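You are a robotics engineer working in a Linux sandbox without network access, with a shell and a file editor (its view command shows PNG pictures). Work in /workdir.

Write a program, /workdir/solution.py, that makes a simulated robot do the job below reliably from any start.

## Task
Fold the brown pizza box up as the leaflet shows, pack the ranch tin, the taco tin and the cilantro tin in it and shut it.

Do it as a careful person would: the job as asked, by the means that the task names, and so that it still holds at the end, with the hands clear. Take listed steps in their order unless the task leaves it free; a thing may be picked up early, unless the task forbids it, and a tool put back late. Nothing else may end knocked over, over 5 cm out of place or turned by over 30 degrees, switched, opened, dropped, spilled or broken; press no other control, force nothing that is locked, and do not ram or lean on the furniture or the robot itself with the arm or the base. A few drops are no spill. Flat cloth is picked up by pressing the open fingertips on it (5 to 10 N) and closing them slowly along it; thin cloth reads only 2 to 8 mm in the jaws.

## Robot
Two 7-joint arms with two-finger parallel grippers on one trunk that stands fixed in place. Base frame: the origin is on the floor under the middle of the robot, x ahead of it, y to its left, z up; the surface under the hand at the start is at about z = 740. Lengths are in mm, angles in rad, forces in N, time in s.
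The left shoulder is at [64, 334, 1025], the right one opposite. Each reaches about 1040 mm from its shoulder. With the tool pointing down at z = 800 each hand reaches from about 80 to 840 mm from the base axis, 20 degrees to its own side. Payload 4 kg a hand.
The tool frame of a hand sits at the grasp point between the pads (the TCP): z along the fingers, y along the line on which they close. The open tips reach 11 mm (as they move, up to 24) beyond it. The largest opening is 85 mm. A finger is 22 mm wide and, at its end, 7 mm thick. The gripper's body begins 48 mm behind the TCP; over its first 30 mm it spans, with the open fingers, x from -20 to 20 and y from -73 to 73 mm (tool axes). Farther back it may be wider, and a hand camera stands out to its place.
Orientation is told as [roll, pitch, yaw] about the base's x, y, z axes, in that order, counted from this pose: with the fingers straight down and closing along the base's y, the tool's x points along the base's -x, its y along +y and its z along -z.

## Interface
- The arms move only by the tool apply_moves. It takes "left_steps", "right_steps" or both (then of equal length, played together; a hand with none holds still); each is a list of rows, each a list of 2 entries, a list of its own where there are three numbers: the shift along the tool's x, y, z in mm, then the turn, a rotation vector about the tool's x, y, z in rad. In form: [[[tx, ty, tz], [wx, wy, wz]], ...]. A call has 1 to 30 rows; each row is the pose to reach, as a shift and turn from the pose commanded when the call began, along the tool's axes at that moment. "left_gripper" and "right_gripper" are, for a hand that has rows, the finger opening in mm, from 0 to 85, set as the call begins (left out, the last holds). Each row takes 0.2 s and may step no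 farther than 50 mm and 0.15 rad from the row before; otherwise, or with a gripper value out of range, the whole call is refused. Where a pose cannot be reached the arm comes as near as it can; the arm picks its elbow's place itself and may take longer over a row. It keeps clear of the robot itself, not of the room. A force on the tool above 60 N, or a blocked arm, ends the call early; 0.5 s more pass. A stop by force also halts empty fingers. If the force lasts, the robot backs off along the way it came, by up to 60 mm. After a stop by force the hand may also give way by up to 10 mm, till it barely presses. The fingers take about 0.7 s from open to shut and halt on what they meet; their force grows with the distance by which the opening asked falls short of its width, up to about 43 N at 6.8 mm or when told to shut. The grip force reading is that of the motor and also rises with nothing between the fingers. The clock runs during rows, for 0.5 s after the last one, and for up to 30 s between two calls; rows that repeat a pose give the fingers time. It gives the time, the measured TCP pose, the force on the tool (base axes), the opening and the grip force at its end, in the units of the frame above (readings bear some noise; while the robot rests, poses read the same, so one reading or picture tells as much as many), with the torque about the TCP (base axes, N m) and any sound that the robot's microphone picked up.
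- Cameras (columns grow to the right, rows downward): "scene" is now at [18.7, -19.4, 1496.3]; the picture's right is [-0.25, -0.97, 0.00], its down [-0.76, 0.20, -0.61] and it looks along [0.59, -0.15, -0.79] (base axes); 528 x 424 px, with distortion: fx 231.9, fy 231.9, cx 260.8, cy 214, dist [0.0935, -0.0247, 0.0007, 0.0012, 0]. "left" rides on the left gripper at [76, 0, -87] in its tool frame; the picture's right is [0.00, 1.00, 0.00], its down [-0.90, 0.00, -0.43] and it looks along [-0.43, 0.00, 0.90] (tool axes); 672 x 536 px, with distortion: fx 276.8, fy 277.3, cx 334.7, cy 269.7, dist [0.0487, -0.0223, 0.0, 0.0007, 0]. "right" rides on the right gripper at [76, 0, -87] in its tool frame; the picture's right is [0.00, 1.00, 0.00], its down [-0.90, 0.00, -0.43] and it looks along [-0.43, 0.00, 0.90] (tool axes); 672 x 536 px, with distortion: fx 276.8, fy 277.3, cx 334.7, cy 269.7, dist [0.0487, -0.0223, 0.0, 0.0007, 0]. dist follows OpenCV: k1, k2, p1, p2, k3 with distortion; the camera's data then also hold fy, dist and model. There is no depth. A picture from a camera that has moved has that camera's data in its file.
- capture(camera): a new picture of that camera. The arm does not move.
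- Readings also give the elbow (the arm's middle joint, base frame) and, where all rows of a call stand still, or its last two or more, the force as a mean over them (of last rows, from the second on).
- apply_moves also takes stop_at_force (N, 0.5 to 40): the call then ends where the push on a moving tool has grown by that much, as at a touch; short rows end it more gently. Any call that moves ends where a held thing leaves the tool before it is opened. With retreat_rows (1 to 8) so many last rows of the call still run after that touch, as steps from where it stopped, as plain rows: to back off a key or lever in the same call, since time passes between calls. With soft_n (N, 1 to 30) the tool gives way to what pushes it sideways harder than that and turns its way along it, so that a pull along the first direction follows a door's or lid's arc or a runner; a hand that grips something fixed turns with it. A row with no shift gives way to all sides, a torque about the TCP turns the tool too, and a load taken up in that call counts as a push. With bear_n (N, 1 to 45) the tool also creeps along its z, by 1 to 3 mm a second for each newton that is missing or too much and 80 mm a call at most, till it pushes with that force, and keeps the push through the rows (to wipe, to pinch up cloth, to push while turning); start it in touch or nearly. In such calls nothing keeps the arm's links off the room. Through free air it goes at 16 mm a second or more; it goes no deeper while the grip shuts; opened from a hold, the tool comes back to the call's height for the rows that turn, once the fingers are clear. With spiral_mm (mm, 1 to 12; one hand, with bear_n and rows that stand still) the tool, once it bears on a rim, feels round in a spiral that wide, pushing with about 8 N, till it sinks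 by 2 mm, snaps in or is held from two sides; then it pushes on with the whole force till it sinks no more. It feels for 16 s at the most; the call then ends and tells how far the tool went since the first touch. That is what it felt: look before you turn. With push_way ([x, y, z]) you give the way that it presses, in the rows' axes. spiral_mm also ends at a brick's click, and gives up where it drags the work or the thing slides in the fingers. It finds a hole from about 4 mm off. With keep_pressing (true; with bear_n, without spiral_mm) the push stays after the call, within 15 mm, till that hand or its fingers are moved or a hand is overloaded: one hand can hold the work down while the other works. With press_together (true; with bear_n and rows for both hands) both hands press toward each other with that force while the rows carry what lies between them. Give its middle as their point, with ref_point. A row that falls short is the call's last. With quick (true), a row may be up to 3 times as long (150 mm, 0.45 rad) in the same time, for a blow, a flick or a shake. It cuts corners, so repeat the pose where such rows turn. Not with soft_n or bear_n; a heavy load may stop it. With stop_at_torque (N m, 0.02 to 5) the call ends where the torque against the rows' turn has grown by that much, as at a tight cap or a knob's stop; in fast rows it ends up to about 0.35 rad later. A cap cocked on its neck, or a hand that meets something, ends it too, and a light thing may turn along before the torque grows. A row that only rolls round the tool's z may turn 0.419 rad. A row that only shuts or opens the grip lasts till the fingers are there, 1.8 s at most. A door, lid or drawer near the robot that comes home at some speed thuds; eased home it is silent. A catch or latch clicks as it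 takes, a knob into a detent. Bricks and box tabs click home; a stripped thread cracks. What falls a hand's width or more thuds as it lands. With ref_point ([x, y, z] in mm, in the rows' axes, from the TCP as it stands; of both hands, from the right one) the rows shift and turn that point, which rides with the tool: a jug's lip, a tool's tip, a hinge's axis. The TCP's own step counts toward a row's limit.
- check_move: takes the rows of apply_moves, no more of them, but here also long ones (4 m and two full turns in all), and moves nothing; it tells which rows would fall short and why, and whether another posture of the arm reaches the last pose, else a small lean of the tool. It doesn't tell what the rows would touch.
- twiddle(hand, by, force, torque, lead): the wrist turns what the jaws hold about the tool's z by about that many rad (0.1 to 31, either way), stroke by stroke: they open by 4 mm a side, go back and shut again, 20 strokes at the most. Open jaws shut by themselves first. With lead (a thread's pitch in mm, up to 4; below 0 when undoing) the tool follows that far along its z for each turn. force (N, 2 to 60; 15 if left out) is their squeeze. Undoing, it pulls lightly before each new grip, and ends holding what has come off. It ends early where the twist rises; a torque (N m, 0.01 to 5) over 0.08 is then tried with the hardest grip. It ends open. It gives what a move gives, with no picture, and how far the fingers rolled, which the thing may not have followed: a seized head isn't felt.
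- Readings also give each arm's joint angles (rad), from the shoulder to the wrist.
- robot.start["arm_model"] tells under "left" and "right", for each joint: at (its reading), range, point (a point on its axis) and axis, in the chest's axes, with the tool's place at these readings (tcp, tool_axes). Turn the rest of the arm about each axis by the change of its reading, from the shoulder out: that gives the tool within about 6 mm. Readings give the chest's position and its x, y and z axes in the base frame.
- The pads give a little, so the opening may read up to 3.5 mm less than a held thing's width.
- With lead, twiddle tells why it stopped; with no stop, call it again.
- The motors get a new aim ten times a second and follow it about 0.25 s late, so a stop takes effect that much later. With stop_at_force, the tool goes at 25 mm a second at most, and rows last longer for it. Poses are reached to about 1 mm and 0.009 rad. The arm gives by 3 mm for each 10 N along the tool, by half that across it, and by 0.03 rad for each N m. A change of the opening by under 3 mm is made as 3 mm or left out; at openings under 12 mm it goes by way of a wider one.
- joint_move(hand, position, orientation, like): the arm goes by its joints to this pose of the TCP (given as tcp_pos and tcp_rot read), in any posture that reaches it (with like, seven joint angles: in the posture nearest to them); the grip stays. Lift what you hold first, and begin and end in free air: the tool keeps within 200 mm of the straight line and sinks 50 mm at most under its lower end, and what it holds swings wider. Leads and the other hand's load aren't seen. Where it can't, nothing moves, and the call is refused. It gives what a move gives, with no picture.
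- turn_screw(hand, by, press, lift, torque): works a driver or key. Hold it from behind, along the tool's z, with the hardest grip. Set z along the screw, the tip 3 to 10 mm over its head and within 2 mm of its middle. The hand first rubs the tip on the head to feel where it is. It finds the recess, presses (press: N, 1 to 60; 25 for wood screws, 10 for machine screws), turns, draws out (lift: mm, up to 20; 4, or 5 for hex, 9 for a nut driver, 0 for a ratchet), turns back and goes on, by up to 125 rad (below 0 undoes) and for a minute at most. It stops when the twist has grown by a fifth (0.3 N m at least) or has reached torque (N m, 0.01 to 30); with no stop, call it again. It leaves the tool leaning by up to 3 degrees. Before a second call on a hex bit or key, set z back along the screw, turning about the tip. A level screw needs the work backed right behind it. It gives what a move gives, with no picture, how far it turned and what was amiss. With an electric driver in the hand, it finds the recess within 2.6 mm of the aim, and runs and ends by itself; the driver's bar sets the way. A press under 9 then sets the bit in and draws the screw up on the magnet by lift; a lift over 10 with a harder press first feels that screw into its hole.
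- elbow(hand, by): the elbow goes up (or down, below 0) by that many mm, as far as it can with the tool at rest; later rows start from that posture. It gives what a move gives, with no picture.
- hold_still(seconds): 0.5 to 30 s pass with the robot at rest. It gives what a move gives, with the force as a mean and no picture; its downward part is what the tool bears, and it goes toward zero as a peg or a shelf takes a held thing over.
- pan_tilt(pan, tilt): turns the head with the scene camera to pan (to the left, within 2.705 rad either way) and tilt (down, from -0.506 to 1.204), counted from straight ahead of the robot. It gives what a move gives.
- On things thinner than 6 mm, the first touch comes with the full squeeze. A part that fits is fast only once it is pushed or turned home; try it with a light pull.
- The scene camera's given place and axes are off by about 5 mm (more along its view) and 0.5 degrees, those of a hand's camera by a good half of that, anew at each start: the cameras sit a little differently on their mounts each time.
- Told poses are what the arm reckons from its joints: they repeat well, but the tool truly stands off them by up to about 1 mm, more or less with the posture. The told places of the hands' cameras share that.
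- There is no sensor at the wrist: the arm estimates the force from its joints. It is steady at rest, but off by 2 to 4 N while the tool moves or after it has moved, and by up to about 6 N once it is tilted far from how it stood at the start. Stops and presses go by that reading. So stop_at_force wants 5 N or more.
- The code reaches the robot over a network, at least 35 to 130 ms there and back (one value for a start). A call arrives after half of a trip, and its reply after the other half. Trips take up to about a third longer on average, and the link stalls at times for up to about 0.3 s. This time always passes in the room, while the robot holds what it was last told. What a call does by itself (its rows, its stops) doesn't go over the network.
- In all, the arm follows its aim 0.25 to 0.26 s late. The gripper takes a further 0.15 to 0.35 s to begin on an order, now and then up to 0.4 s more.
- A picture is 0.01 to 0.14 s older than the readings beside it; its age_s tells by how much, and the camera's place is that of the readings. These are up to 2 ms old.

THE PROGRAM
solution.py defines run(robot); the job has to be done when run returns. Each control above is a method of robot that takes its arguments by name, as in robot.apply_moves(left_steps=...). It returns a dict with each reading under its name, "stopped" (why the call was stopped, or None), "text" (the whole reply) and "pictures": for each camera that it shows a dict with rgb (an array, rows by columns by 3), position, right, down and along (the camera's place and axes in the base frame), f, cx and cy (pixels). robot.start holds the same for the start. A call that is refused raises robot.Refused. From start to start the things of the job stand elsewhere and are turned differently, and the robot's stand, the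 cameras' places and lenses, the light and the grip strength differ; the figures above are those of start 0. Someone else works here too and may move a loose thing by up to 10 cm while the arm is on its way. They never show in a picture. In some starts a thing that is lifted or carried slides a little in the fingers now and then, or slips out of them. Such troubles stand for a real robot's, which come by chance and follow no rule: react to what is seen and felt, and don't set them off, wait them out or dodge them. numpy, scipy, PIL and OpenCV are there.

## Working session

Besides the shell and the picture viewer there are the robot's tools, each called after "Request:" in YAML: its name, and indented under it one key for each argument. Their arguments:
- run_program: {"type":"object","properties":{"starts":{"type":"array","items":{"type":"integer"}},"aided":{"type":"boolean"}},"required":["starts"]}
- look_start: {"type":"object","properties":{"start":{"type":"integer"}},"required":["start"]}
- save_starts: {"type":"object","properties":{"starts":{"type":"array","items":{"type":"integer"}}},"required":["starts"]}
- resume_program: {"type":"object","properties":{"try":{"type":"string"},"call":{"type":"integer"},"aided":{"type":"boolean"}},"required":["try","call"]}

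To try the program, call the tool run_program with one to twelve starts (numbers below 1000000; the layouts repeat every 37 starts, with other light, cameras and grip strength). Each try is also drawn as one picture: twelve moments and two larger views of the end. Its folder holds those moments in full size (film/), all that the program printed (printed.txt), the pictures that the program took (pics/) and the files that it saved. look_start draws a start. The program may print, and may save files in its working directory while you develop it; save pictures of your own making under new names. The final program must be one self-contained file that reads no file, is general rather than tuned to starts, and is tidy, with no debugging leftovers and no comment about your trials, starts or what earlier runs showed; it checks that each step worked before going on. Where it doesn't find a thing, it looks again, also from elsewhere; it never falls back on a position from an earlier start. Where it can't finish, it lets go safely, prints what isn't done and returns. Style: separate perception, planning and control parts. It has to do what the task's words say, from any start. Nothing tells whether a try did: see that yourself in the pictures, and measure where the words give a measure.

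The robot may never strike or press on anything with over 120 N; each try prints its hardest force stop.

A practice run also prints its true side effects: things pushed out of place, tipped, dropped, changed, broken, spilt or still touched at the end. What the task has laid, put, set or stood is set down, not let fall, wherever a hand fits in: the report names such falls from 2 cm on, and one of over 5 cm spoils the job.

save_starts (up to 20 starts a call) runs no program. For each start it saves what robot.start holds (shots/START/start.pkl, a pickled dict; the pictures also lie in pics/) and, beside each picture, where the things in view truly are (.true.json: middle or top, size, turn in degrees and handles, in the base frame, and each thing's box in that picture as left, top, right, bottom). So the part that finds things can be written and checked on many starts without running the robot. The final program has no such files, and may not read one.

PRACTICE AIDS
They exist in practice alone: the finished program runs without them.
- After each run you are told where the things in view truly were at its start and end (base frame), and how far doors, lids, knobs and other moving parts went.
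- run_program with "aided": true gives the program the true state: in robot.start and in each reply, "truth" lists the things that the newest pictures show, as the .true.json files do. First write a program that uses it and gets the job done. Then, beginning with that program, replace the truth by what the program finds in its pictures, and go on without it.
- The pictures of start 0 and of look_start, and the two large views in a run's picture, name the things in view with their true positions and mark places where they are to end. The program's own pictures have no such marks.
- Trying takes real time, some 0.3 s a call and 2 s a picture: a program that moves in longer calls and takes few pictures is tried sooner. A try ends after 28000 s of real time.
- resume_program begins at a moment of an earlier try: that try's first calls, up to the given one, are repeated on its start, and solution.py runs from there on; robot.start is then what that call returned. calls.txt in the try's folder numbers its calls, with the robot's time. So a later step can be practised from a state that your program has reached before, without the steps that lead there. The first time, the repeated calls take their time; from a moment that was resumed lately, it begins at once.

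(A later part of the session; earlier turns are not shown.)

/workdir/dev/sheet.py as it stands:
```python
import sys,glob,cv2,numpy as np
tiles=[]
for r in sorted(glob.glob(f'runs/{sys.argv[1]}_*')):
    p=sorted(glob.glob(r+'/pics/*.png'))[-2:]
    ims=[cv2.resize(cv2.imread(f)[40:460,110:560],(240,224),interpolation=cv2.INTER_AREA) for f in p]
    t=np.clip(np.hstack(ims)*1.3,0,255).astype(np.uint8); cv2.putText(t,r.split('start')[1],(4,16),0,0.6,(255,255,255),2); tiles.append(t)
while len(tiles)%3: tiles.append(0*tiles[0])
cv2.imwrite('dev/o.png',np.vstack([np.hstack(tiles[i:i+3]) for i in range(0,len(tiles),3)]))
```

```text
truly, parts that move: brown pizza box left back ear turns from 90 (shut) to 0 (open) degrees: 0 at the start, -62.1 to 171.9 on the way, 94.8 at the end; brown pizza box left lid wing turns from 90 (shut) to 0 (open) degrees: 0 at the start, -0.1 to 165.7 on the way, 96.2 at the end; brown pizza box left side turns from 90 (shut) to 0 (open) degrees: 0 at the start, -0.3 to 155.7 on the way, 89.9 at the end; brown pizza box left front ear turns from 90 (shut) to 0 (open) degrees: -0 at the start, -62.1 to 171.7 on the way, 89.6 at the end; brown pizza box back wall turns from 90 (shut) to 0 (open) degrees: -0 at the start, -0.2 to 90.7 on the way, 88.2 at the end; brown pizza box lid turns from 90 (shut) to 0 (open) degrees: 0 at the start, -1.2 to 94.1 on the way, 94.1 at the end; brown pizza box lid flap turns from 90 (shut) to 0 (open) degrees: 0 at the start, 0 to 113.9 on the way, 85.7 at the end; brown pizza box inner wall turns from 90 (shut) to 0 (open) degrees: 0 at the start, -1.6 to 108.5 on the way, 89.9 at the end
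The box is folded, packed and shut.

start 2052: the program ran to its end; ended at 595 s after 301 calls; force stops 0; side effects: none; picture: runs/100_start2052/film.png
truly, at the start (base frame, mm): brown pizza box middle [617.0, -35.0, 741.0], turned -8.0 degrees; ranch tin middle [801.0, -298.0, 758.0], turned 93.0 degrees; brown pizza box inside top [617.0, -33.0, 743.0], turned -8.0 degrees; taco tin middle [714.0, -327.0, 758.0], turned 100.0 degrees; cilantro tin middle [623.0, -324.0, 758.0], turned 107.0 degrees; brown pizza box inner wall middle [595.0, -200.0, 741.0], turned to 0.0 degrees (shut 90.0, open 0.0); brown pizza box left side middle [501.0, -20.0, 741.0], turned to 0.0 degrees (shut 90.0, open 0.0); brown pizza box left back ear middle [516.0, 90.0, 741.0], turned to 0.0 degrees (shut 90.0, open 0.0); seasoning board middle [713.0, -319.0, 744.0], turned 98.0 degrees; brown pizza box wall top middle [598.0, -173.0, 741.0], turned to -0.0 degrees (shut 90.0, open 0.0); brown pizza box front wall middle [602.0, -145.0, 741.0], turned to -0.0 degrees (shut 90.0, open 0.0); brown pizza box left front ear middle [487.0, -131.0, 741.0], turned to -0.0 degrees (shut 90.0, open 0.0); brown pizza box left lid wing middle [540.0, 198.0, 741.0], turned to 0.0 degrees (shut 90.0, open 0.0); brown pizza box right front ear middle [717.0, -161.0, 741.0], turned to -0.0 degrees (shut 90.0, open 0.0); brown pizza box back wall middle [631.0, 76.0, 741.0], turned to -0.0 degrees (shut 90.0, open 0.0); brown pizza box lid middle [645.0, 181.0, 741.0], turned to 0.0 degrees (shut 90.0, open 0.0)
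truly, at the end (base frame, mm): brown pizza box middle [492.0, -80.0, 741.0], turned -1.0 degrees; ranch tin middle [534.0, -99.0, 753.0], turned 113.0 degrees; brown pizza box wall top middle [491.0, -164.0, 791.0], turned to 88.8 degrees (shut 90.0, open 0.0); brown pizza box front wall middle [491.0, -167.0, 766.0], turned to 89.4 degrees (shut 90.0, open 0.0); brown pizza box inner wall middle [491.0, -160.0, 767.0], turned to 90.4 degrees (shut 90.0, open 0.0); brown pizza box lid flap middle [491.0, -156.0, 764.0], turned to 85.8 degrees (shut 90.0, open 0.0); brown pizza box lid middle [492.0, -74.0, 788.0], turned to 94.0 degrees (shut 90.0, open 0.0); brown pizza box left lid wing middle [407.0, -76.0, 768.0], turned to 95.2 degrees (shut 90.0, open 0.0); brown pizza box right lid wing middle [577.0, -77.0, 769.0], turned to 96.7 degrees (shut 90.0, open 0.0); brown pizza box left side middle [400.0, -80.0, 766.0], turned to 90.2 degrees (shut 90.0, open 0.0); brown pizza box right side middle [583.0, -81.0, 766.0], turned to 91.3 degrees (shut 90.0, open 0.0); brown pizza box back wall middle [493.0, 7.0, 766.0], turned to 88.0 degrees (shut 90.0, open 0.0); brown pizza box left back ear middle [429.0, 1.0, 766.0], turned to 93.9 degrees (shut 90.0, open 0.0); brown pizza box right back ear middle [556.0, 0.0, 765.0], turned to 94.8 degrees (shut 90.0, open 0.0); seasoning board middle [713.0, -319.0, 744.0], turned 98.0 degrees
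truly, parts that move: brown pizza box inner wall turns from 90 (shut) to 0 (open) degrees: 0 at the start, -1.1 to 109.9 on the way, 90.4 at the end; brown pizza box left side turns from 90 (shut) to 0 (open) degrees: 0 at the start, 0 to 155.8 on the way, 90.2 at the end; brown pizza box left back ear turns from 90 (shut) to 0 (open) degrees: 0 at the start, -62.5 to 171 on the way, 93.9 at the end; brown pizza box wall top turns from 90 (shut) to 0 (open) degrees: -0 at the start, -0 to 98.4 on the way, 88.8 at the end; brown pizza box front wall turns from 90 (shut) to 0 (open) degrees: -0 at the start, -0 to 90.7 on the way, 89.4 at the end; brown pizza box left front ear turns from 90 (shut) to 0 (open) degrees: -0 at the start, -62.5 to 171.8 on the way, 89.6 at the end; brown pizza box left lid wing turns from 90 (shut) to 0 (open) degrees: 0 at the start, 0 to 164.1 on the way, 95.2 at the end; brown pizza box right front ear turns from 90 (shut) to 0 (open) degrees: -0 at the start, -68.5 to 171.8 on the way, 89.6 at the end
The box is folded, packed and shut.

start 2053: the program ran to its end; ended at 599 s after 301 calls; force stops 0; side effects: none; picture: runs/100_start2053/film.png
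truly, at the start (base frame, mm): brown pizza box middle [532.0, -86.0, 741.0], turned -1.0 degrees; ranch tin middle [535.0, -361.0, 758.0], turned -102.0 degrees; brown pizza box inside top [532.0, -85.0, 743.0], turned -1.0 degrees; taco tin middle [626.0, -355.0, 758.0], turned -95.0 degrees; cilantro tin middle [714.0, -382.0, 758.0], turned -88.0 degrees; brown pizza box left back ear middle [418.0, 26.0, 741.0], turned to 0.0 degrees (shut 90.0, open 0.0); brown pizza box back wall middle [534.0, 25.0, 741.0], turned to -0.0 degrees (shut 90.0, open 0.0); brown pizza box left side middle [416.0, -84.0, 741.0], turned to 0.0 degrees (shut 90.0, open 0.0); brown pizza box left lid wing middle [430.0, 136.0, 741.0], turned to 0.0 degrees (shut 90.0, open 0.0); brown pizza box lid middle [536.0, 131.0, 741.0], turned to 0.0 degrees (shut 90.0, open 0.0); brown pizza box right back ear middle [650.0, 22.0, 741.0], turned to 0.0 degrees (shut 90.0, open 0.0); brown pizza box right lid wing middle [642.0, 132.0, 741.0], turned to 0.0 degrees (shut 90.0, open 0.0); brown pizza box right side middle [648.0, -88.0, 741.0], turned to 0.0 degrees (shut 90.0, open 0.0); brown pizza box lid flap middle [538.0, 232.0, 741.0], turned to 0.0 degrees (shut 90.0, open 0.0); brown pizza box left front ear middle [414.0, -197.0, 741.0], turned to -0.0 degrees (shut 90.0, open 0.0); brown pizza box front wall middle [530.0, -198.0, 741.0], turned to -0.0 degrees (shut 90.0, open 0.0)
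truly, at the end (base frame, mm): brown pizza box middle [497.0, -79.0, 741.0], turned -1.0 degrees; brown pizza box wall top middle [495.0, -162.0, 791.0], turned to 90.3 degrees (shut 90.0, open 0.0); brown pizza box front wall middle [495.0, -165.0, 766.0], turned to 89.4 degrees (shut 90.0, open 0.0); brown pizza box inner wall middle [495.0, -158.0, 766.0], turned to 88.8 degrees (shut 90.0, open 0.0); brown pizza box lid flap middle [495.0, -154.0, 766.0], turned to 86.6 degrees (shut 90.0, open 0.0); brown pizza box lid middle [497.0, -72.0, 788.0], turned to 93.3 degrees (shut 90.0, open 0.0); brown pizza box right lid wing middle [582.0, -77.0, 770.0], turned to 97.6 degrees (shut 90.0, open 0.0); brown pizza box left lid wing middle [412.0, -73.0, 769.0], turned to 96.0 degrees (shut 90.0, open 0.0); brown pizza box right side middle [588.0, -81.0, 766.0], turned to 91.3 degrees (shut 90.0, open 0.0); brown pizza box left side middle [406.0, -77.0, 766.0], turned to 90.1 degrees (shut 90.0, open 0.0); brown pizza box back wall middle [499.0, 9.0, 766.0], turned to 88.2 degrees (shut 90.0, open 0.0); brown pizza box right back ear middle [562.0, 0.0, 765.0], turned to 96.4 degrees (shut 90.0, open 0.0); brown pizza box left back ear middle [435.0, 3.0, 766.0], turned to 95.2 degrees (shut 90.0, open 0.0); seasoning board middle [626.0, -363.0, 744.0], turned -97.0 degrees; pizza box leaflet middle [848.0, 45.0, 873.0], turned -88.0 degrees
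truly, parts that move: brown pizza box left back ear turns from 90 (shut) to 0 (open) degrees: 0 at the start, -61.2 to 172 on the way, 95.2 at the end; brown pizza box back wall turns from 90 (shut) to 0 (open) degrees: -0 at the start, -0.2 to 90.7 on the way, 88.2 at the end; brown pizza box left side turns from 90 (shut) to 0 (open) degrees: 0 at the start, 0 to 155.7 on the way, 90.1 at the end; brown pizza box left lid wing turns from 90 (shut) to 0 (open) degrees: 0 at the start, 0 to 165.2 on the way, 96 at the end; brown pizza box lid turns from 90 (shut) to 0 (open) degrees: 0 at the start, -1.3 to 93.3 on the way, 93.3 at the end; brown pizza box right back ear turns from 90 (shut) to 0 (open) degrees: 0 at the start, -68.7 to 172 on the way, 96.4 at the end; brown pizza box right lid wing turns from 90 (shut) to 0 (open) degrees: 0 at the start, 0 to 167.9 on the way, 97.6 at the end; brown pizza box right side turns from 90 (shut) to 0 (open) degrees: 0 at the start, 0 to 158 on the way, 91.3 at the end
The box is folded, packed and shut.

start 2054: the program ran to its end; ended at 591 s after 303 calls; force stops 0; side effects: none; picture: runs/100_start2054/film.png
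truly, at the start (base frame, mm): brown pizza box middle [649.0, 46.0, 741.0], turned 23.0 degrees; ranch tin middle [582.0, -385.0, 758.0], turned -83.0 degrees; brown pizza box inside top [649.0, 48.0, 743.0], turned 23.0 degrees; taco tin middle [667.0, -350.0, 758.0], turned -76.0 degrees; cilantro tin middle [758.0, -346.0, 758.0], turned -69.0 degrees; brown pizza box left back ear middle [500.0, 103.0, 741.0], turned to 0.0 degrees (shut 90.0, open 0.0); brown pizza box left side middle [543.0, 1.0, 741.0], turned to 0.0 degrees (shut 90.0, open 0.0); seasoning board middle [669.0, -358.0, 744.0], turned -78.0 degrees; brown pizza box left lid wing middle [466.0, 208.0, 741.0], turned to 0.0 degrees (shut 90.0, open 0.0); brown pizza box back wall middle [606.0, 149.0, 741.0], turned to -0.0 degrees (shut 90.0, open 0.0); brown pizza box left front ear middle [587.0, -102.0, 741.0], turned to -0.0 degrees (shut 90.0, open 0.0); brown pizza box lid middle [565.0, 246.0, 741.0], turned to 0.0 degrees (shut 90.0, open 0.0); brown pizza box front wall middle [693.0, -56.0, 741.0], turned to -0.0 degrees (shut 90.0, open 0.0); brown pizza box wall top middle [704.0, -82.0, 741.0], turned to -0.0 degrees (shut 90.0, open 0.0); brown pizza box right back ear middle [713.0, 194.0, 741.0], turned to 0.0 degrees (shut 90.0, open 0.0); brown pizza box inner wall middle [714.0, -107.0, 741.0], turned to -0.0 degrees (shut 90.0, open 0.0)
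truly, at the end (base frame, mm): brown pizza box middle [491.0, -78.0, 741.0], turned 0.0 degrees; brown pizza box wall top middle [491.0, -162.0, 791.0], turned to 88.8 degrees (shut 90.0, open 0.0); brown pizza box front wall middle [491.0, -165.0, 766.0], turned to 89.4 degrees (shut 90.0, open 0.0); brown pizza box inner wall middle [491.0, -158.0, 767.0], turned to 90.3 degrees (shut 90.0, open 0.0); brown pizza box lid flap middle [491.0, -154.0, 764.0], turned to 85.6 degrees (shut 90.0, open 0.0); brown pizza box lid middle [491.0, -72.0, 787.0], turned to 94.2 degrees (shut 90.0, open 0.0); brown pizza box right lid wing middle [576.0, -74.0, 768.0], turned to 96.5 degrees (shut 90.0, open 0.0); brown pizza box left lid wing middle [406.0, -74.0, 768.0], turned to 96.1 degrees (shut 90.0, open 0.0); brown pizza box back wall middle [491.0, 9.0, 766.0], turned to 88.1 degrees (shut 90.0, open 0.0); brown pizza box right side middle [582.0, -79.0, 766.0], turned to 91.3 degrees (shut 90.0, open 0.0); brown pizza box left side middle [400.0, -78.0, 766.0], turned to 89.9 degrees (shut 90.0, open 0.0); brown pizza box left back ear middle [427.0, 3.0, 766.0], turned to 93.9 degrees (shut 90.0, open 0.0); brown pizza box right back ear middle [555.0, 2.0, 765.0], turned to 95.2 degrees (shut 90.0, open 0.0); seasoning board middle [669.0, -358.0, 744.0], turned -78.0 degrees
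truly, parts that move: brown pizza box left back ear turns from 90 (shut) to 0 (open) degrees: 0 at the start, -57.5 to 171.4 on the way, 93.9 at the end; brown pizza box left side turns from 90 (shut) to 0 (open) degrees: 0 at the start, 0 to 154.5 on the way, 89.9 at the end; brown pizza box left lid wing turns from 90 (shut) to 0 (open) degrees: 0 at the start, 0 to 165.6 on the way, 96.1 at the end; brown pizza box back wall turns from 90 (shut) to 0 (open) degrees: -0 at the start, -0.1 to 90.7 on the way, 88.1 at the end; brown pizza box left front ear turns from 90 (shut) to 0 (open) degrees: -0 at the start, -57.6 to 170.2 on the way, 89.6 at the end; brown pizza box lid turns from 90 (shut) to 0 (open) degrees: 0 at the start, -1.3 to 94.2 on the way, 94.2 at the end; brown pizza box front wall turns from 90 (shut) to 0 (open) degrees: -0 at the start, -0 to 90.7 on the way, 89.4 at the end; brown pizza box wall top turns from 90 (shut) to 0 (open) degrees: -0 at the start, -0 to 98.4 on the way, 88.8 at the end
The box is folded, packed and shut.

start 2055: the program ran to its end; ended at 597 s after 298 calls; force stops 0; side effects: none; picture: runs/100_start2055/film.png
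truly, at the start (base frame, mm): brown pizza box middle [603.0, -50.0, 741.0], turned 5.0 degrees; ranch tin middle [485.0, -367.0, 758.0], turned -104.0 degrees; brown pizza box inside top [603.0, -48.0, 743.0], turned 5.0 degrees; taco tin middle [576.0, -365.0, 758.0], turned -97.0 degrees; cilantro tin middle [663.0, -395.0, 758.0], turned -90.0 degrees; brown pizza box left back ear middle [477.0, 50.0, 741.0], turned to 0.0 degrees (shut 90.0, open 0.0); brown pizza box left side middle [487.0, -61.0, 741.0], turned to 0.0 degrees (shut 90.0, open 0.0); brown pizza box left lid wing middle [477.0, 160.0, 741.0], turned to 0.0 degrees (shut 90.0, open 0.0); brown pizza box back wall middle [593.0, 61.0, 741.0], turned to -0.0 degrees (shut 90.0, open 0.0); brown pizza box left front ear middle [498.0, -173.0, 741.0], turned to -0.0 degrees (shut 90.0, open 0.0); brown pizza box lid middle [583.0, 166.0, 741.0], turned to 0.0 degrees (shut 90.0, open 0.0); seasoning board middle [575.0, -373.0, 744.0], turned -99.0 degrees; brown pizza box front wall middle [613.0, -161.0, 741.0], turned to -0.0 degrees (shut 90.0, open 0.0); brown pizza box wall top middle [616.0, -189.0, 741.0], turned to -0.0 degrees (shut 90.0, open 0.0); brown pizza box lid flap middle [574.0, 267.0, 741.0], turned to 0.0 degrees (shut 90.0, open 0.0); brown pizza box inner wall middle [618.0, -216.0, 741.0], turned to -0.0 degrees (shut 90.0, open 0.0)
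truly, at the end (base frame, mm): brown pizza box middle [493.0, -77.0, 741.0], turned -2.0 degrees; brown pizza box wall top middle [490.0, -161.0, 791.0], turned to 89.0 degrees (shut 90.0, open 0.0); brown pizza box front wall middle [490.0, -164.0, 766.0], turned to 89.4 degrees (shut 90.0, open 0.0); brown pizza box inner wall middle [491.0, -157.0, 767.0], turned to 90.2 degrees (shut 90.0, open 0.0); brown pizza box lid flap middle [491.0, -153.0, 764.0], turned to 85.7 degrees (shut 90.0, open 0.0); brown pizza box lid middle [493.0, -71.0, 787.0], turned to 94.2 degrees (shut 90.0, open 0.0); brown pizza box left lid wing middle [408.0, -71.0, 768.0], turned to 96.6 degrees (shut 90.0, open 0.0); brown pizza box right lid wing middle [578.0, -76.0, 768.0], turned to 95.7 degrees (shut 90.0, open 0.0); brown pizza box left side middle [401.0, -75.0, 766.0], turned to 89.6 degrees (shut 90.0, open 0.0); brown pizza box right side middle [584.0, -80.0, 766.0], turned to 90.6 degrees (shut 90.0, open 0.0); brown pizza box back wall middle [495.0, 10.0, 766.0], turned to 88.1 degrees (shut 90.0, open 0.0); brown pizza box left back ear middle [431.0, 6.0, 766.0], turned to 92.4 degrees (shut 90.0, open 0.0); brown pizza box right back ear middle [559.0, 2.0, 766.0], turned to 95.0 degrees (shut 90.0, open 0.0); seasoning board middle [575.0, -373.0, 744.0], turned -99.0 degrees
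truly, parts that move: brown pizza box left back ear turns from 90 (shut) to 0 (open) degrees: 0 at the start, -57.9 to 171.6 on the way, 92.4 at the end; brown pizza box left side turns from 90 (shut) to 0 (open) degrees: 0 at the start, -0.3 to 154.4 on the way, 89.6 at the end; brown pizza box left lid wing turns from 90 (shut) to 0 (open) degrees: 0 at the start, 0 to 166.4 on the way, 96.6 at the end; brown pizza box back wall turns from 90 (shut) to 0 (open) degrees: -0 at the start, -2 to 90.7 on the way, 88.1 at the end; brown pizza box left front ear turns from 90 (shut) to 0 (open) degrees: -0 at the start, -58 to 171.3 on the way, 89.6 at the end; brown pizza box lid turns from 90 (shut) to 0 (open) degrees: 0 at the start, -1.1 to 94.2 on the way, 94.2 at the end; brown pizza box front wall turns from 90 (shut) to 0 (open) degrees: -0 at the start, -0 to 90.7 on the way, 89.4 at the end; brown pizza box wall top turns from 90 (shut) to 0 (open) degrees: -0 at the start, -0 to 98.3 on the way, 89 at the end
The box is folded, packed and shut.

start 2056: the program ran to its end; ended at 587 s after 306 calls; force stops 0; side effects: none; picture: runs/100_start2056/film.png
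truly, at the start (base frame, mm): brown pizza box middle [568.0, 33.0, 741.0], turned 34.0 degrees; ranch tin middle [770.0, -345.0, 758.0], turned 62.0 degrees; brown pizza box inside top [567.0, 35.0, 743.0], turned 34.0 degrees; taco tin middle [681.0, -325.0, 758.0], turned 69.0 degrees; cilantro tin middle [604.0, -276.0, 758.0], turned 77.0 degrees; brown pizza box back wall middle [506.0, 126.0, 741.0], turned to -0.0 degrees (shut 90.0, open 0.0); brown pizza box left side middle [472.0, -32.0, 741.0], turned to 0.0 degrees (shut 90.0, open 0.0); brown pizza box left back ear middle [410.0, 61.0, 741.0], turned to 0.0 degrees (shut 90.0, open 0.0); brown pizza box right side middle [664.0, 98.0, 741.0], turned to -0.0 degrees (shut 90.0, open 0.0); brown pizza box front wall middle [630.0, -59.0, 741.0], turned to -0.0 degrees (shut 90.0, open 0.0); brown pizza box right back ear middle [603.0, 190.0, 741.0], turned to 0.0 degrees (shut 90.0, open 0.0); brown pizza box wall top middle [646.0, -82.0, 741.0], turned to -0.0 degrees (shut 90.0, open 0.0); brown pizza box left front ear middle [534.0, -125.0, 741.0], turned to -0.0 degrees (shut 90.0, open 0.0); brown pizza box lid middle [447.0, 214.0, 741.0], turned to -0.0 degrees (shut 90.0, open 0.0); brown pizza box right front ear middle [727.0, 5.0, 741.0], turned to -0.0 degrees (shut 90.0, open 0.0); brown pizza box inner wall middle [661.0, -105.0, 741.0], turned to -0.0 degrees (shut 90.0, open 0.0)
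truly, at the end (base frame, mm): brown pizza box middle [491.0, -65.0, 741.0], turned -1.0 degrees; brown pizza box wall top middle [489.0, -149.0, 791.0], turned to 89.5 degrees (shut 90.0, open 0.0); brown pizza box front wall middle [489.0, -152.0, 766.0], turned to 89.4 degrees (shut 90.0, open 0.0); brown pizza box inner wall middle [489.0, -145.0, 766.0], turned to 89.6 degrees (shut 90.0, open 0.0); brown pizza box lid flap middle [489.0, -141.0, 764.0], turned to 85.6 degrees (shut 90.0, open 0.0); brown pizza box lid middle [491.0, -59.0, 787.0], turned to 94.2 degrees (shut 90.0, open 0.0); brown pizza box left lid wing middle [406.0, -60.0, 768.0], turned to 96.2 degrees (shut 90.0, open 0.0); brown pizza box right lid wing middle [576.0, -63.0, 768.0], turned to 95.3 degrees (shut 90.0, open 0.0); brown pizza box right side middle [582.0, -67.0, 766.0], turned to 91.3 degrees (shut 90.0, open 0.0); brown pizza box left side middle [399.0, -64.0, 766.0], turned to 90.1 degrees (shut 90.0, open 0.0); brown pizza box back wall middle [492.0, 22.0, 766.0], turned to 88.0 degrees (shut 90.0, open 0.0); brown pizza box left back ear middle [428.0, 17.0, 766.0], turned to 93.8 degrees (shut 90.0, open 0.0); brown pizza box right back ear middle [556.0, 14.0, 765.0], turned to 94.7 degrees (shut 90.0, open 0.0); seasoning board middle [684.0, -318.0, 744.0], turned 67.0 degrees
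truly, parts that move: brown pizza box back wall turns from 90 (shut) to 0 (open) degrees: -0 at the start, -0.3 to 90.7 on the way, 88 at the end; brown pizza box left side turns from 90 (shut) to 0 (open) degrees: 0 at the start, 0 to 155.7 on the way, 90.1 at the end; brown pizza box left back ear turns from 90 (shut) to 0 (open) degrees: 0 at the start, -61.3 to 171.3 on the way, 93.8 at the end; brown pizza box right side turns from 90 (shut) to 0 (open) degrees: -0 at the start, -0 to 158.1 on the way, 91.3 at the end; brown pizza box front wall turns from 90 (shut) to 0 (open) degrees: -0 at the start, -0 to 90.7 on the way, 89.4 at the end; brown pizza box right back ear turns from 90 (shut) to 0 (open) degrees: 0 at the start, -68.8 to 172 on the way, 94.7 at the end; brown pizza box wall top turns from 90 (shut) to 0 (open) degrees: -0 at the start, -0 to 98.2 on the way, 89.5 at the end; brown pizza box left front ear turns from 90 (shut) to 0 (open) degrees: -0 at the start, -61.3 to 168.7 on the way, 89.6 at the end
The box is folded, packed and shut.

start 2057: the program ran to its end; ended at 579 s after 294 calls; force stops 0; side effects: none; picture: runs/100_start2057/film.png
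truly, at the start (base frame, mm): brown pizza box middle [635.0, 3.0, 741.0], turned 7.0 degrees; ranch tin middle [856.0, -358.0, 758.0], turned 67.0 degrees; brown pizza box inside top [635.0, 5.0, 743.0], turned 7.0 degrees; taco tin middle [766.0, -345.0, 758.0], turned 74.0 degrees; cilantro tin middle [685.0, -302.0, 758.0], turned 81.0 degrees; brown pizza box left back ear middle [507.0, 99.0, 741.0], turned to 0.0 degrees (shut 90.0, open 0.0); brown pizza box back wall middle [622.0, 114.0, 741.0], turned to -0.0 degrees (shut 90.0, open 0.0); brown pizza box left side middle [520.0, -11.0, 741.0], turned to 0.0 degrees (shut 90.0, open 0.0); brown pizza box left lid wing middle [503.0, 209.0, 741.0], turned to 0.0 degrees (shut 90.0, open 0.0); brown pizza box lid middle [609.0, 219.0, 741.0], turned to 0.0 degrees (shut 90.0, open 0.0); brown pizza box right back ear middle [737.0, 127.0, 741.0], turned to 0.0 degrees (shut 90.0, open 0.0); brown pizza box left front ear middle [534.0, -123.0, 741.0], turned to -0.0 degrees (shut 90.0, open 0.0); brown pizza box right lid wing middle [714.0, 235.0, 741.0], turned to 0.0 degrees (shut 90.0, open 0.0); brown pizza box lid flap middle [597.0, 319.0, 741.0], turned to 0.0 degrees (shut 90.0, open 0.0); brown pizza box right side middle [750.0, 17.0, 741.0], turned to 0.0 degrees (shut 90.0, open 0.0); brown pizza box front wall middle [649.0, -107.0, 741.0], turned to -0.0 degrees (shut 90.0, open 0.0)
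truly, at the end (base frame, mm): brown pizza box middle [530.0, -79.0, 741.0], turned 0.0 degrees; brown pizza box wall top middle [530.0, -162.0, 791.0], turned to 89.4 degrees (shut 90.0, open 0.0); brown pizza box front wall middle [530.0, -166.0, 766.0], turned to 89.4 degrees (shut 90.0, open 0.0); brown pizza box inner wall middle [530.0, -158.0, 766.0], turned to 89.8 degrees (shut 90.0, open 0.0); brown pizza box lid flap middle [530.0, -154.0, 766.0], turned to 86.2 degrees (shut 90.0, open 0.0); brown pizza box lid middle [530.0, -72.0, 788.0], turned to 93.7 degrees (shut 90.0, open 0.0); brown pizza box left lid wing middle [445.0, -75.0, 769.0], turned to 96.3 degrees (shut 90.0, open 0.0); brown pizza box right lid wing middle [615.0, -75.0, 769.0], turned to 95.9 degrees (shut 90.0, open 0.0); brown pizza box left side middle [439.0, -79.0, 766.0], turned to 90.7 degrees (shut 90.0, open 0.0); brown pizza box right side middle [621.0, -79.0, 766.0], turned to 91.3 degrees (shut 90.0, open 0.0); brown pizza box back wall middle [530.0, 9.0, 766.0], turned to 88.0 degrees (shut 90.0, open 0.0); brown pizza box left back ear middle [466.0, 3.0, 766.0], turned to 94.4 degrees (shut 90.0, open 0.0); brown pizza box right back ear middle [593.0, 2.0, 765.0], turned to 95.0 degrees (shut 90.0, open 0.0); seasoning board middle [768.0, -337.0, 744.0], turned 72.0 degrees
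truly, parts that move: brown pizza box left back ear turns from 90 (shut) to 0 (open) degrees: 0 at the start, -62.8 to 171.7 on the way, 94.4 at the end; brown pizza box back wall turns from 90 (shut) to 0 (open) degrees: -0 at the start, -0.2 to 90.7 on the way, 88 at the end; brown pizza box left side turns from 90 (shut) to 0 (open) degrees: 0 at the start, 0 to 155.9 on the way, 90.7 at the end; brown pizza box left lid wing turns from 90 (shut) to 0 (open) degrees: 0 at the start, 0 to 166 on the way, 96.3 at the end; brown pizza box lid turns from 90 (shut) to 0 (open) degrees: 0 at the start, -1.2 to 93.7 on the way, 93.7 at the end; brown pizza box right back ear turns from 90 (shut) to 0 (open) degrees: 0 at the start, -69.5 to 172 on the way, 95 at the end; brown pizza box left front ear turns from 90 (shut) to 0 (open) degrees: -0 at the start, -62.8 to 171.7 on the way, 89.6 at the end; brown pizza box right lid wing turns from 90 (shut) to 0 (open) degrees: 0 at the start, 0 to 165.7 on the way, 95.9 at the end
The box is folded, packed and shut.

start 2058: the program ran to its end; ended at 578 s after 294 calls; force stops 0; side effects: none; picture: runs/100_start2058/film.png
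truly, at the start (base frame, mm): brown pizza box middle [462.0, 31.0, 741.0], turned -13.0 degrees; ranch tin middle [684.0, -309.0, 758.0], turned 81.0 degrees; brown pizza box inside top [462.0, 33.0, 743.0], turned -13.0 degrees; taco tin middle [593.0, -318.0, 758.0], turned 88.0 degrees; cilantro tin middle [504.0, -295.0, 758.0], turned 95.0 degrees; brown pizza box left side middle [348.0, 57.0, 741.0], turned to 0.0 degrees (shut 90.0, open 0.0); brown pizza box left front ear middle [324.0, -53.0, 741.0], turned to -0.0 degrees (shut 90.0, open 0.0); brown pizza box left back ear middle [373.0, 165.0, 741.0], turned to 0.0 degrees (shut 90.0, open 0.0); brown pizza box front wall middle [437.0, -77.0, 741.0], turned to -0.0 degrees (shut 90.0, open 0.0); brown pizza box back wall middle [486.0, 140.0, 741.0], turned to -0.0 degrees (shut 90.0, open 0.0); brown pizza box wall top middle [431.0, -104.0, 741.0], turned to -0.0 degrees (shut 90.0, open 0.0); brown pizza box inner wall middle [425.0, -131.0, 741.0], turned to 0.0 degrees (shut 90.0, open 0.0); brown pizza box right side middle [575.0, 6.0, 741.0], turned to 0.0 degrees (shut 90.0, open 0.0); seasoning board middle [593.0, -310.0, 744.0], turned 86.0 degrees; brown pizza box right front ear middle [550.0, -104.0, 741.0], turned to -0.0 degrees (shut 90.0, open 0.0); brown pizza box left lid wing middle [407.0, 270.0, 741.0], turned to 0.0 degrees (shut 90.0, open 0.0)
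truly, at the end (base frame, mm): brown pizza box middle [491.0, -78.0, 741.0], turned 0.0 degrees; brown pizza box wall top middle [490.0, -161.0, 791.0], turned to 88.8 degrees (shut 90.0, open 0.0); brown pizza box front wall middle [490.0, -165.0, 766.0], turned to 89.4 degrees (shut 90.0, open 0.0); brown pizza box inner wall middle [490.0, -157.0, 767.0], turned to 90.4 degrees (shut 90.0, open 0.0); brown pizza box lid flap middle [490.0, -153.0, 764.0], turned to 85.9 degrees (shut 90.0, open 0.0); brown pizza box lid middle [491.0, -71.0, 788.0], turned to 93.9 degrees (shut 90.0, open 0.0); brown pizza box left lid wing middle [406.0, -73.0, 769.0], turned to 96.5 degrees (shut 90.0, open 0.0); brown pizza box right lid wing middle [576.0, -74.0, 769.0], turned to 96.0 degrees (shut 90.0, open 0.0); brown pizza box left side middle [399.0, -77.0, 766.0], turned to 90.2 degrees (shut 90.0, open 0.0); brown pizza box right side middle [582.0, -78.0, 766.0], turned to 91.2 degrees (shut 90.0, open 0.0); brown pizza box back wall middle [491.0, 10.0, 766.0], turned to 88.1 degrees (shut 90.0, open 0.0); brown pizza box left back ear middle [427.0, 4.0, 766.0], turned to 94.6 degrees (shut 90.0, open 0.0); brown pizza box right back ear middle [555.0, 2.0, 765.0], turned to 95.6 degrees (shut 90.0, open 0.0); seasoning board middle [593.0, -310.0, 744.0], turned 86.0 degrees; pizza box leaflet middle [848.0, 41.0, 873.0], turned -93.0 degrees
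truly, parts that move: brown pizza box left side turns from 90 (shut) to 0 (open) degrees: 0 at the start, 0 to 155.5 on the way, 90.2 at the end; brown pizza box left front ear turns from 90 (shut) to 0 (open) degrees: -0 at the start, -61.3 to 171.9 on the way, 89.6 at the end; brown pizza box left back ear turns from 90 (shut) to 0 (open) degrees: 0 at the start, -61.3 to 172 on the way, 94.6 at the end; brown pizza box front wall turns from 90 (shut) to 0 (open) degrees: -0 at the start, -0 to 90.7 on the way, 89.4 at the end; brown pizza box back wall turns from 90 (shut) to 0 (open) degrees: -0 at the start, -0.1 to 90.7 on the way, 88.1 at the end; brown pizza box wall top turns from 90 (shut) to 0 (open) degrees: -0 at the start, -0 to 98 on the way, 88.8 at the end; brown pizza box inner wall turns from 90 (shut) to 0 (open) degrees: 0 at the start, -1.4 to 109.4 on the way, 90.4 at the end; brown pizza box right side turns from 90 (shut) to 0 (open) degrees: 0 at the start, 0 to 158.1 on the way, 91.2 at the end
The box is folded, packed and shut.

start 2059: the program ran to its end; ended at 582 s after 298 calls; force stops 0; side effects: none; picture: runs/100_start2059/film.png
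truly, at the start (base frame, mm): brown pizza box middle [517.0, 32.0, 741.0], turned -2.0 degrees; ranch tin middle [513.0, -328.0, 758.0], turned -118.0 degrees; brown pizza box inside top [517.0, 33.0, 743.0], turned -2.0 degrees; taco tin middle [602.0, -349.0, 758.0], turned -111.0 degrees; cilantro tin middle [678.0, -400.0, 758.0], turned -104.0 degrees; brown pizza box front wall middle [513.0, -80.0, 741.0], turned to -0.0 degrees (shut 90.0, open 0.0); brown pizza box right side middle [633.0, 27.0, 741.0], turned to 0.0 degrees (shut 90.0, open 0.0); brown pizza box wall top middle [512.0, -107.0, 741.0], turned to -0.0 degrees (shut 90.0, open 0.0); brown pizza box right front ear middle [629.0, -85.0, 741.0], turned to -0.0 degrees (shut 90.0, open 0.0); brown pizza box inner wall middle [511.0, -135.0, 741.0], turned to 0.0 degrees (shut 90.0, open 0.0); brown pizza box left side middle [401.0, 36.0, 741.0], turned to 0.0 degrees (shut 90.0, open 0.0); brown pizza box back wall middle [521.0, 143.0, 741.0], turned to -0.0 degrees (shut 90.0, open 0.0); brown pizza box left front ear middle [397.0, -76.0, 741.0], turned to -0.0 degrees (shut 90.0, open 0.0); seasoning board middle [599.0, -357.0, 744.0], turned -113.0 degrees; brown pizza box right back ear middle [637.0, 138.0, 741.0], turned to 0.0 degrees (shut 90.0, open 0.0); pizza box leaflet middle [830.0, 46.0, 873.0], turned -93.0 degrees
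truly, at the end (base frame, mm): brown pizza box middle [499.0, -76.0, 741.0], turned -2.0 degrees; brown pizza box wall top middle [496.0, -159.0, 791.0], turned to 89.5 degrees (shut 90.0, open 0.0); brown pizza box front wall middle [496.0, -162.0, 766.0], turned to 89.4 degrees (shut 90.0, open 0.0); brown pizza box inner wall middle [496.0, -155.0, 766.0], turned to 89.7 degrees (shut 90.0, open 0.0); brown pizza box lid flap middle [496.0, -151.0, 764.0], turned to 85.8 degrees (shut 90.0, open 0.0); brown pizza box lid middle [499.0, -69.0, 787.0], turned to 94.0 degrees (shut 90.0, open 0.0); brown pizza box left lid wing middle [414.0, -69.0, 768.0], turned to 95.7 degrees (shut 90.0, open 0.0); brown pizza box right lid wing middle [584.0, -75.0, 768.0], turned to 96.1 degrees (shut 90.0, open 0.0); brown pizza box left side middle [407.0, -72.0, 766.0], turned to 89.8 degrees (shut 90.0, open 0.0); brown pizza box right side middle [590.0, -79.0, 766.0], turned to 91.3 degrees (shut 90.0, open 0.0); brown pizza box back wall middle [502.0, 12.0, 766.0], turned to 88.2 degrees (shut 90.0, open 0.0); brown pizza box left back ear middle [438.0, 8.0, 766.0], turned to 94.7 degrees (shut 90.0, open 0.0); brown pizza box right back ear middle [565.0, 2.0, 765.0], turned to 96.1 degrees (shut 90.0, open 0.0); seasoning board middle [599.0, -357.0, 744.0], turned -113.0 degrees; pizza box leaflet middle [830.0, 46.0, 873.0], turned -93.0 degrees
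truly, parts that move: brown pizza box front wall turns from 90 (shut) to 0 (open) degrees: -0 at the start, -0 to 90.7 on the way, 89.4 at the end; brown pizza box right side turns from 90 (shut) to 0 (open) degrees: 0 at the start, 0 to 158 on the way, 91.3 at the end; brown pizza box wall top turns from 90 (shut) to 0 (open) degrees: -0 at the start, -0 to 98.3 on the way, 89.5 at the end; brown pizza box right front ear turns from 90 (shut) to 0 (open) degrees: -0 at the start, -68.7 to 171.9 on the way, 89.6 at the end; brown pizza box inner wall turns from 90 (shut) to 0 (open) degrees: 0 at the start, -1.4 to 109.6 on the way, 89.7 at the end; brown pizza box left side turns from 90 (shut) to 0 (open) degrees: 0 at the start, 0 to 154.7 on the way, 89.8 at the end; brown pizza box back wall turns from 90 (shut) to 0 (open) degrees: -0 at the start, -0.1 to 90.7 on the way, 88.2 at the end; brown pizza box left front ear turns from 90 (shut) to 0 (open) degrees: -0 at the start, -58.7 to 171.6 on the way, 89.6 at the end
The box is folded, packed and shut.

start 2060: the program ran to its end; ended at 590 s after 300 calls; force stops 0; side effects: none; picture: runs/100_start2060/film.png
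truly, at the start (base frame, mm): brown pizza box middle [502.0, -14.0, 741.0], turned 18.0 degrees; ranch tin middle [724.0, -273.0, 758.0], turned 98.0 degrees; brown pizza box inside top [502.0, -13.0, 743.0], turned 18.0 degrees; taco tin middle [639.0, -308.0, 758.0], turned 105.0 degrees; cilantro tin middle [548.0, -313.0, 758.0], turned 112.0 degrees; brown pizza box right back ear middle [577.0, 128.0, 741.0], turned to 0.0 degrees (shut 90.0, open 0.0); brown pizza box back wall middle [467.0, 91.0, 741.0], turned to -0.0 degrees (shut 90.0, open 0.0); brown pizza box right side middle [613.0, 23.0, 741.0], turned to 0.0 degrees (shut 90.0, open 0.0); brown pizza box right lid wing middle [533.0, 228.0, 741.0], turned to 0.0 degrees (shut 90.0, open 0.0); brown pizza box lid middle [433.0, 192.0, 741.0], turned to -0.0 degrees (shut 90.0, open 0.0); brown pizza box left back ear middle [357.0, 54.0, 741.0], turned to 0.0 degrees (shut 90.0, open 0.0); brown pizza box left side middle [392.0, -51.0, 741.0], turned to 0.0 degrees (shut 90.0, open 0.0); brown pizza box right front ear middle [648.0, -84.0, 741.0], turned to -0.0 degrees (shut 90.0, open 0.0); brown pizza box front wall middle [538.0, -120.0, 741.0], turned to -0.0 degrees (shut 90.0, open 0.0); brown pizza box wall top middle [546.0, -146.0, 741.0], turned to -0.0 degrees (shut 90.0, open 0.0); brown pizza box left lid wing middle [332.0, 161.0, 741.0], turned to 0.0 degrees (shut 90.0, open 0.0)
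truly, at the end (base frame, mm): brown pizza box middle [496.0, -66.0, 741.0], turned 0.0 degrees; brown pizza box wall top middle [496.0, -150.0, 791.0], turned to 89.8 degrees (shut 90.0, open 0.0); brown pizza box front wall middle [496.0, -153.0, 766.0], turned to 89.4 degrees (shut 90.0, open 0.0); brown pizza box inner wall middle [496.0, -146.0, 766.0], turned to 89.3 degrees (shut 90.0, open 0.0); brown pizza box lid flap middle [496.0, -142.0, 764.0], turned to 85.8 degrees (shut 90.0, open 0.0); brown pizza box lid middle [496.0, -60.0, 787.0], turned to 94.0 degrees (shut 90.0, open 0.0); brown pizza box left lid wing middle [411.0, -62.0, 768.0], turned to 95.8 degrees (shut 90.0, open 0.0); brown pizza box right lid wing middle [581.0, -62.0, 768.0], turned to 96.9 degrees (shut 90.0, open 0.0); brown pizza box left side middle [405.0, -66.0, 766.0], turned to 89.8 degrees (shut 90.0, open 0.0); brown pizza box right side middle [587.0, -67.0, 766.0], turned to 91.3 degrees (shut 90.0, open 0.0); brown pizza box back wall middle [496.0, 21.0, 766.0], turned to 88.1 degrees (shut 90.0, open 0.0); brown pizza box left back ear middle [432.0, 15.0, 766.0], turned to 94.5 degrees (shut 90.0, open 0.0); brown pizza box right back ear middle [560.0, 14.0, 765.0], turned to 95.8 degrees (shut 90.0, open 0.0); seasoning board middle [638.0, -301.0, 744.0], turned 103.0 degrees; pizza box leaflet middle [876.0, 42.0, 873.0], turned -96.0 degrees
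truly, parts that move: brown pizza box right back ear turns from 90 (shut) to 0 (open) degrees: 0 at the start, -68.8 to 172 on the way, 95.8 at the end; brown pizza box back wall turns from 90 (shut) to 0 (open) degrees: -0 at the start, -0.2 to 90.7 on the way, 88.1 at the end; brown pizza box right side turns from 90 (shut) to 0 (open) degrees: 0 at the start, 0 to 158 on the way, 91.3 at the end; brown pizza box right lid wing turns from 90 (shut) to 0 (open) degrees: 0 at the start, 0 to 167.2 on the way, 96.9 at the end; brown pizza box lid turns from 90 (shut) to 0 (open) degrees: -0 at the start, -1.1 to 94 on the way, 94 at the end; brown pizza box left back ear turns from 90 (shut) to 0 (open) degrees: 0 at the start, -57.1 to 172 on the way, 94.5 at the end; brown pizza box left side turns from 90 (shut) to 0 (open) degrees: 0 at the start, 0 to 154.3 on the way, 89.8 at the end; brown pizza box right front ear turns from 90 (shut) to 0 (open) degrees: -0 at the start, -68.8 to 171.5 on the way, 89.6 at the end
The box is folded, packed and shut.
```

```bash
cd /workdir && python3 dev/sheet.py 100 && cat runs/100_*/printed.txt | sort | uniq -c; md5sum solution.py runs/100_start2060/solution.py
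```

```text
     12 The box is folded, packed and shut.
46621169380be3c21fc1811f7c31c1ab  solution.py
46621169380be3c21fc1811f7c31c1ab  runs/100_start2060/solution.py
```

View /workdir/dev/o.png

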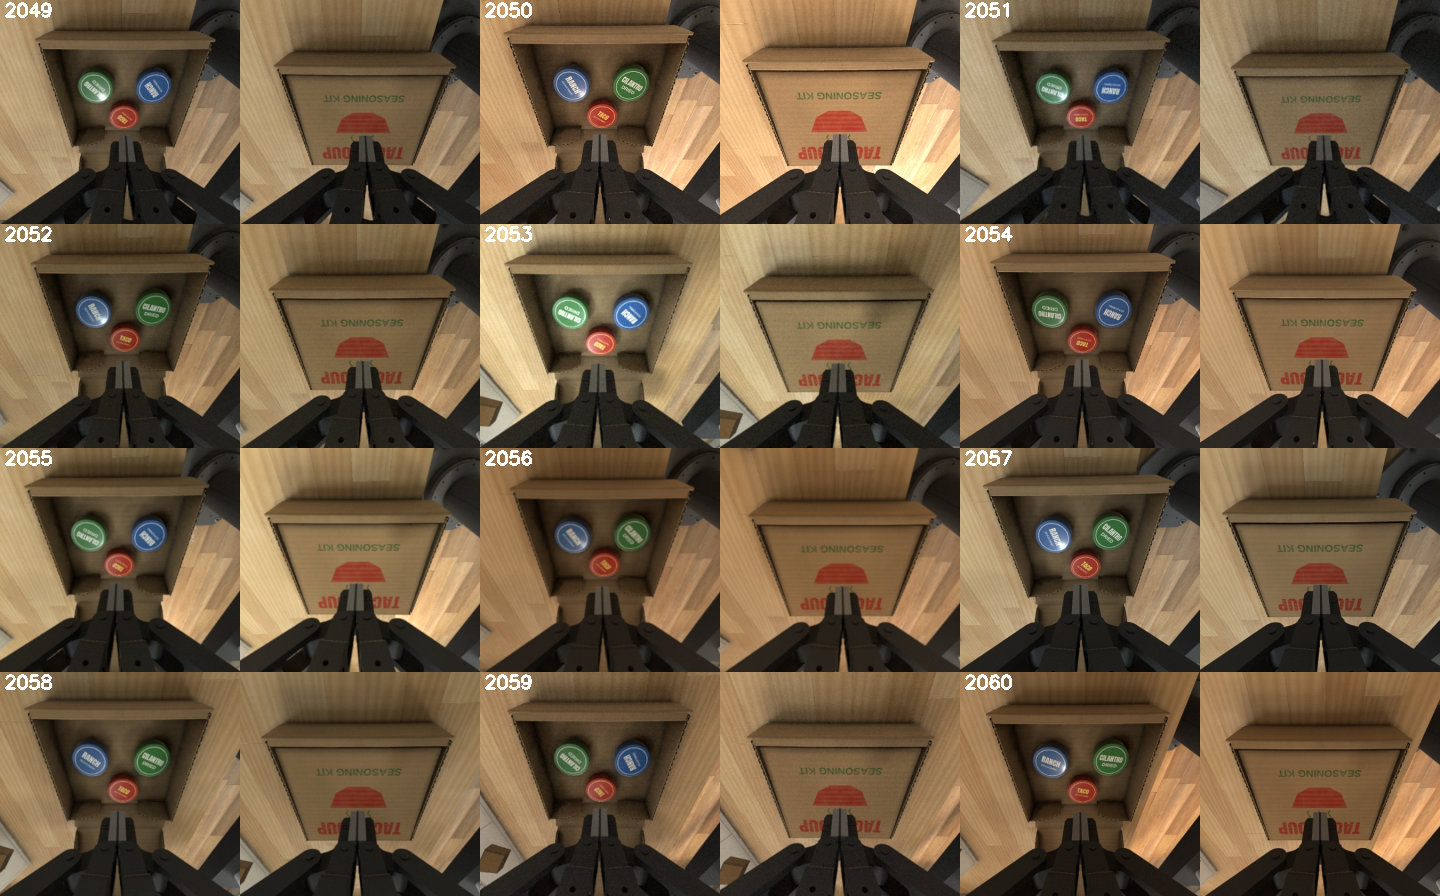

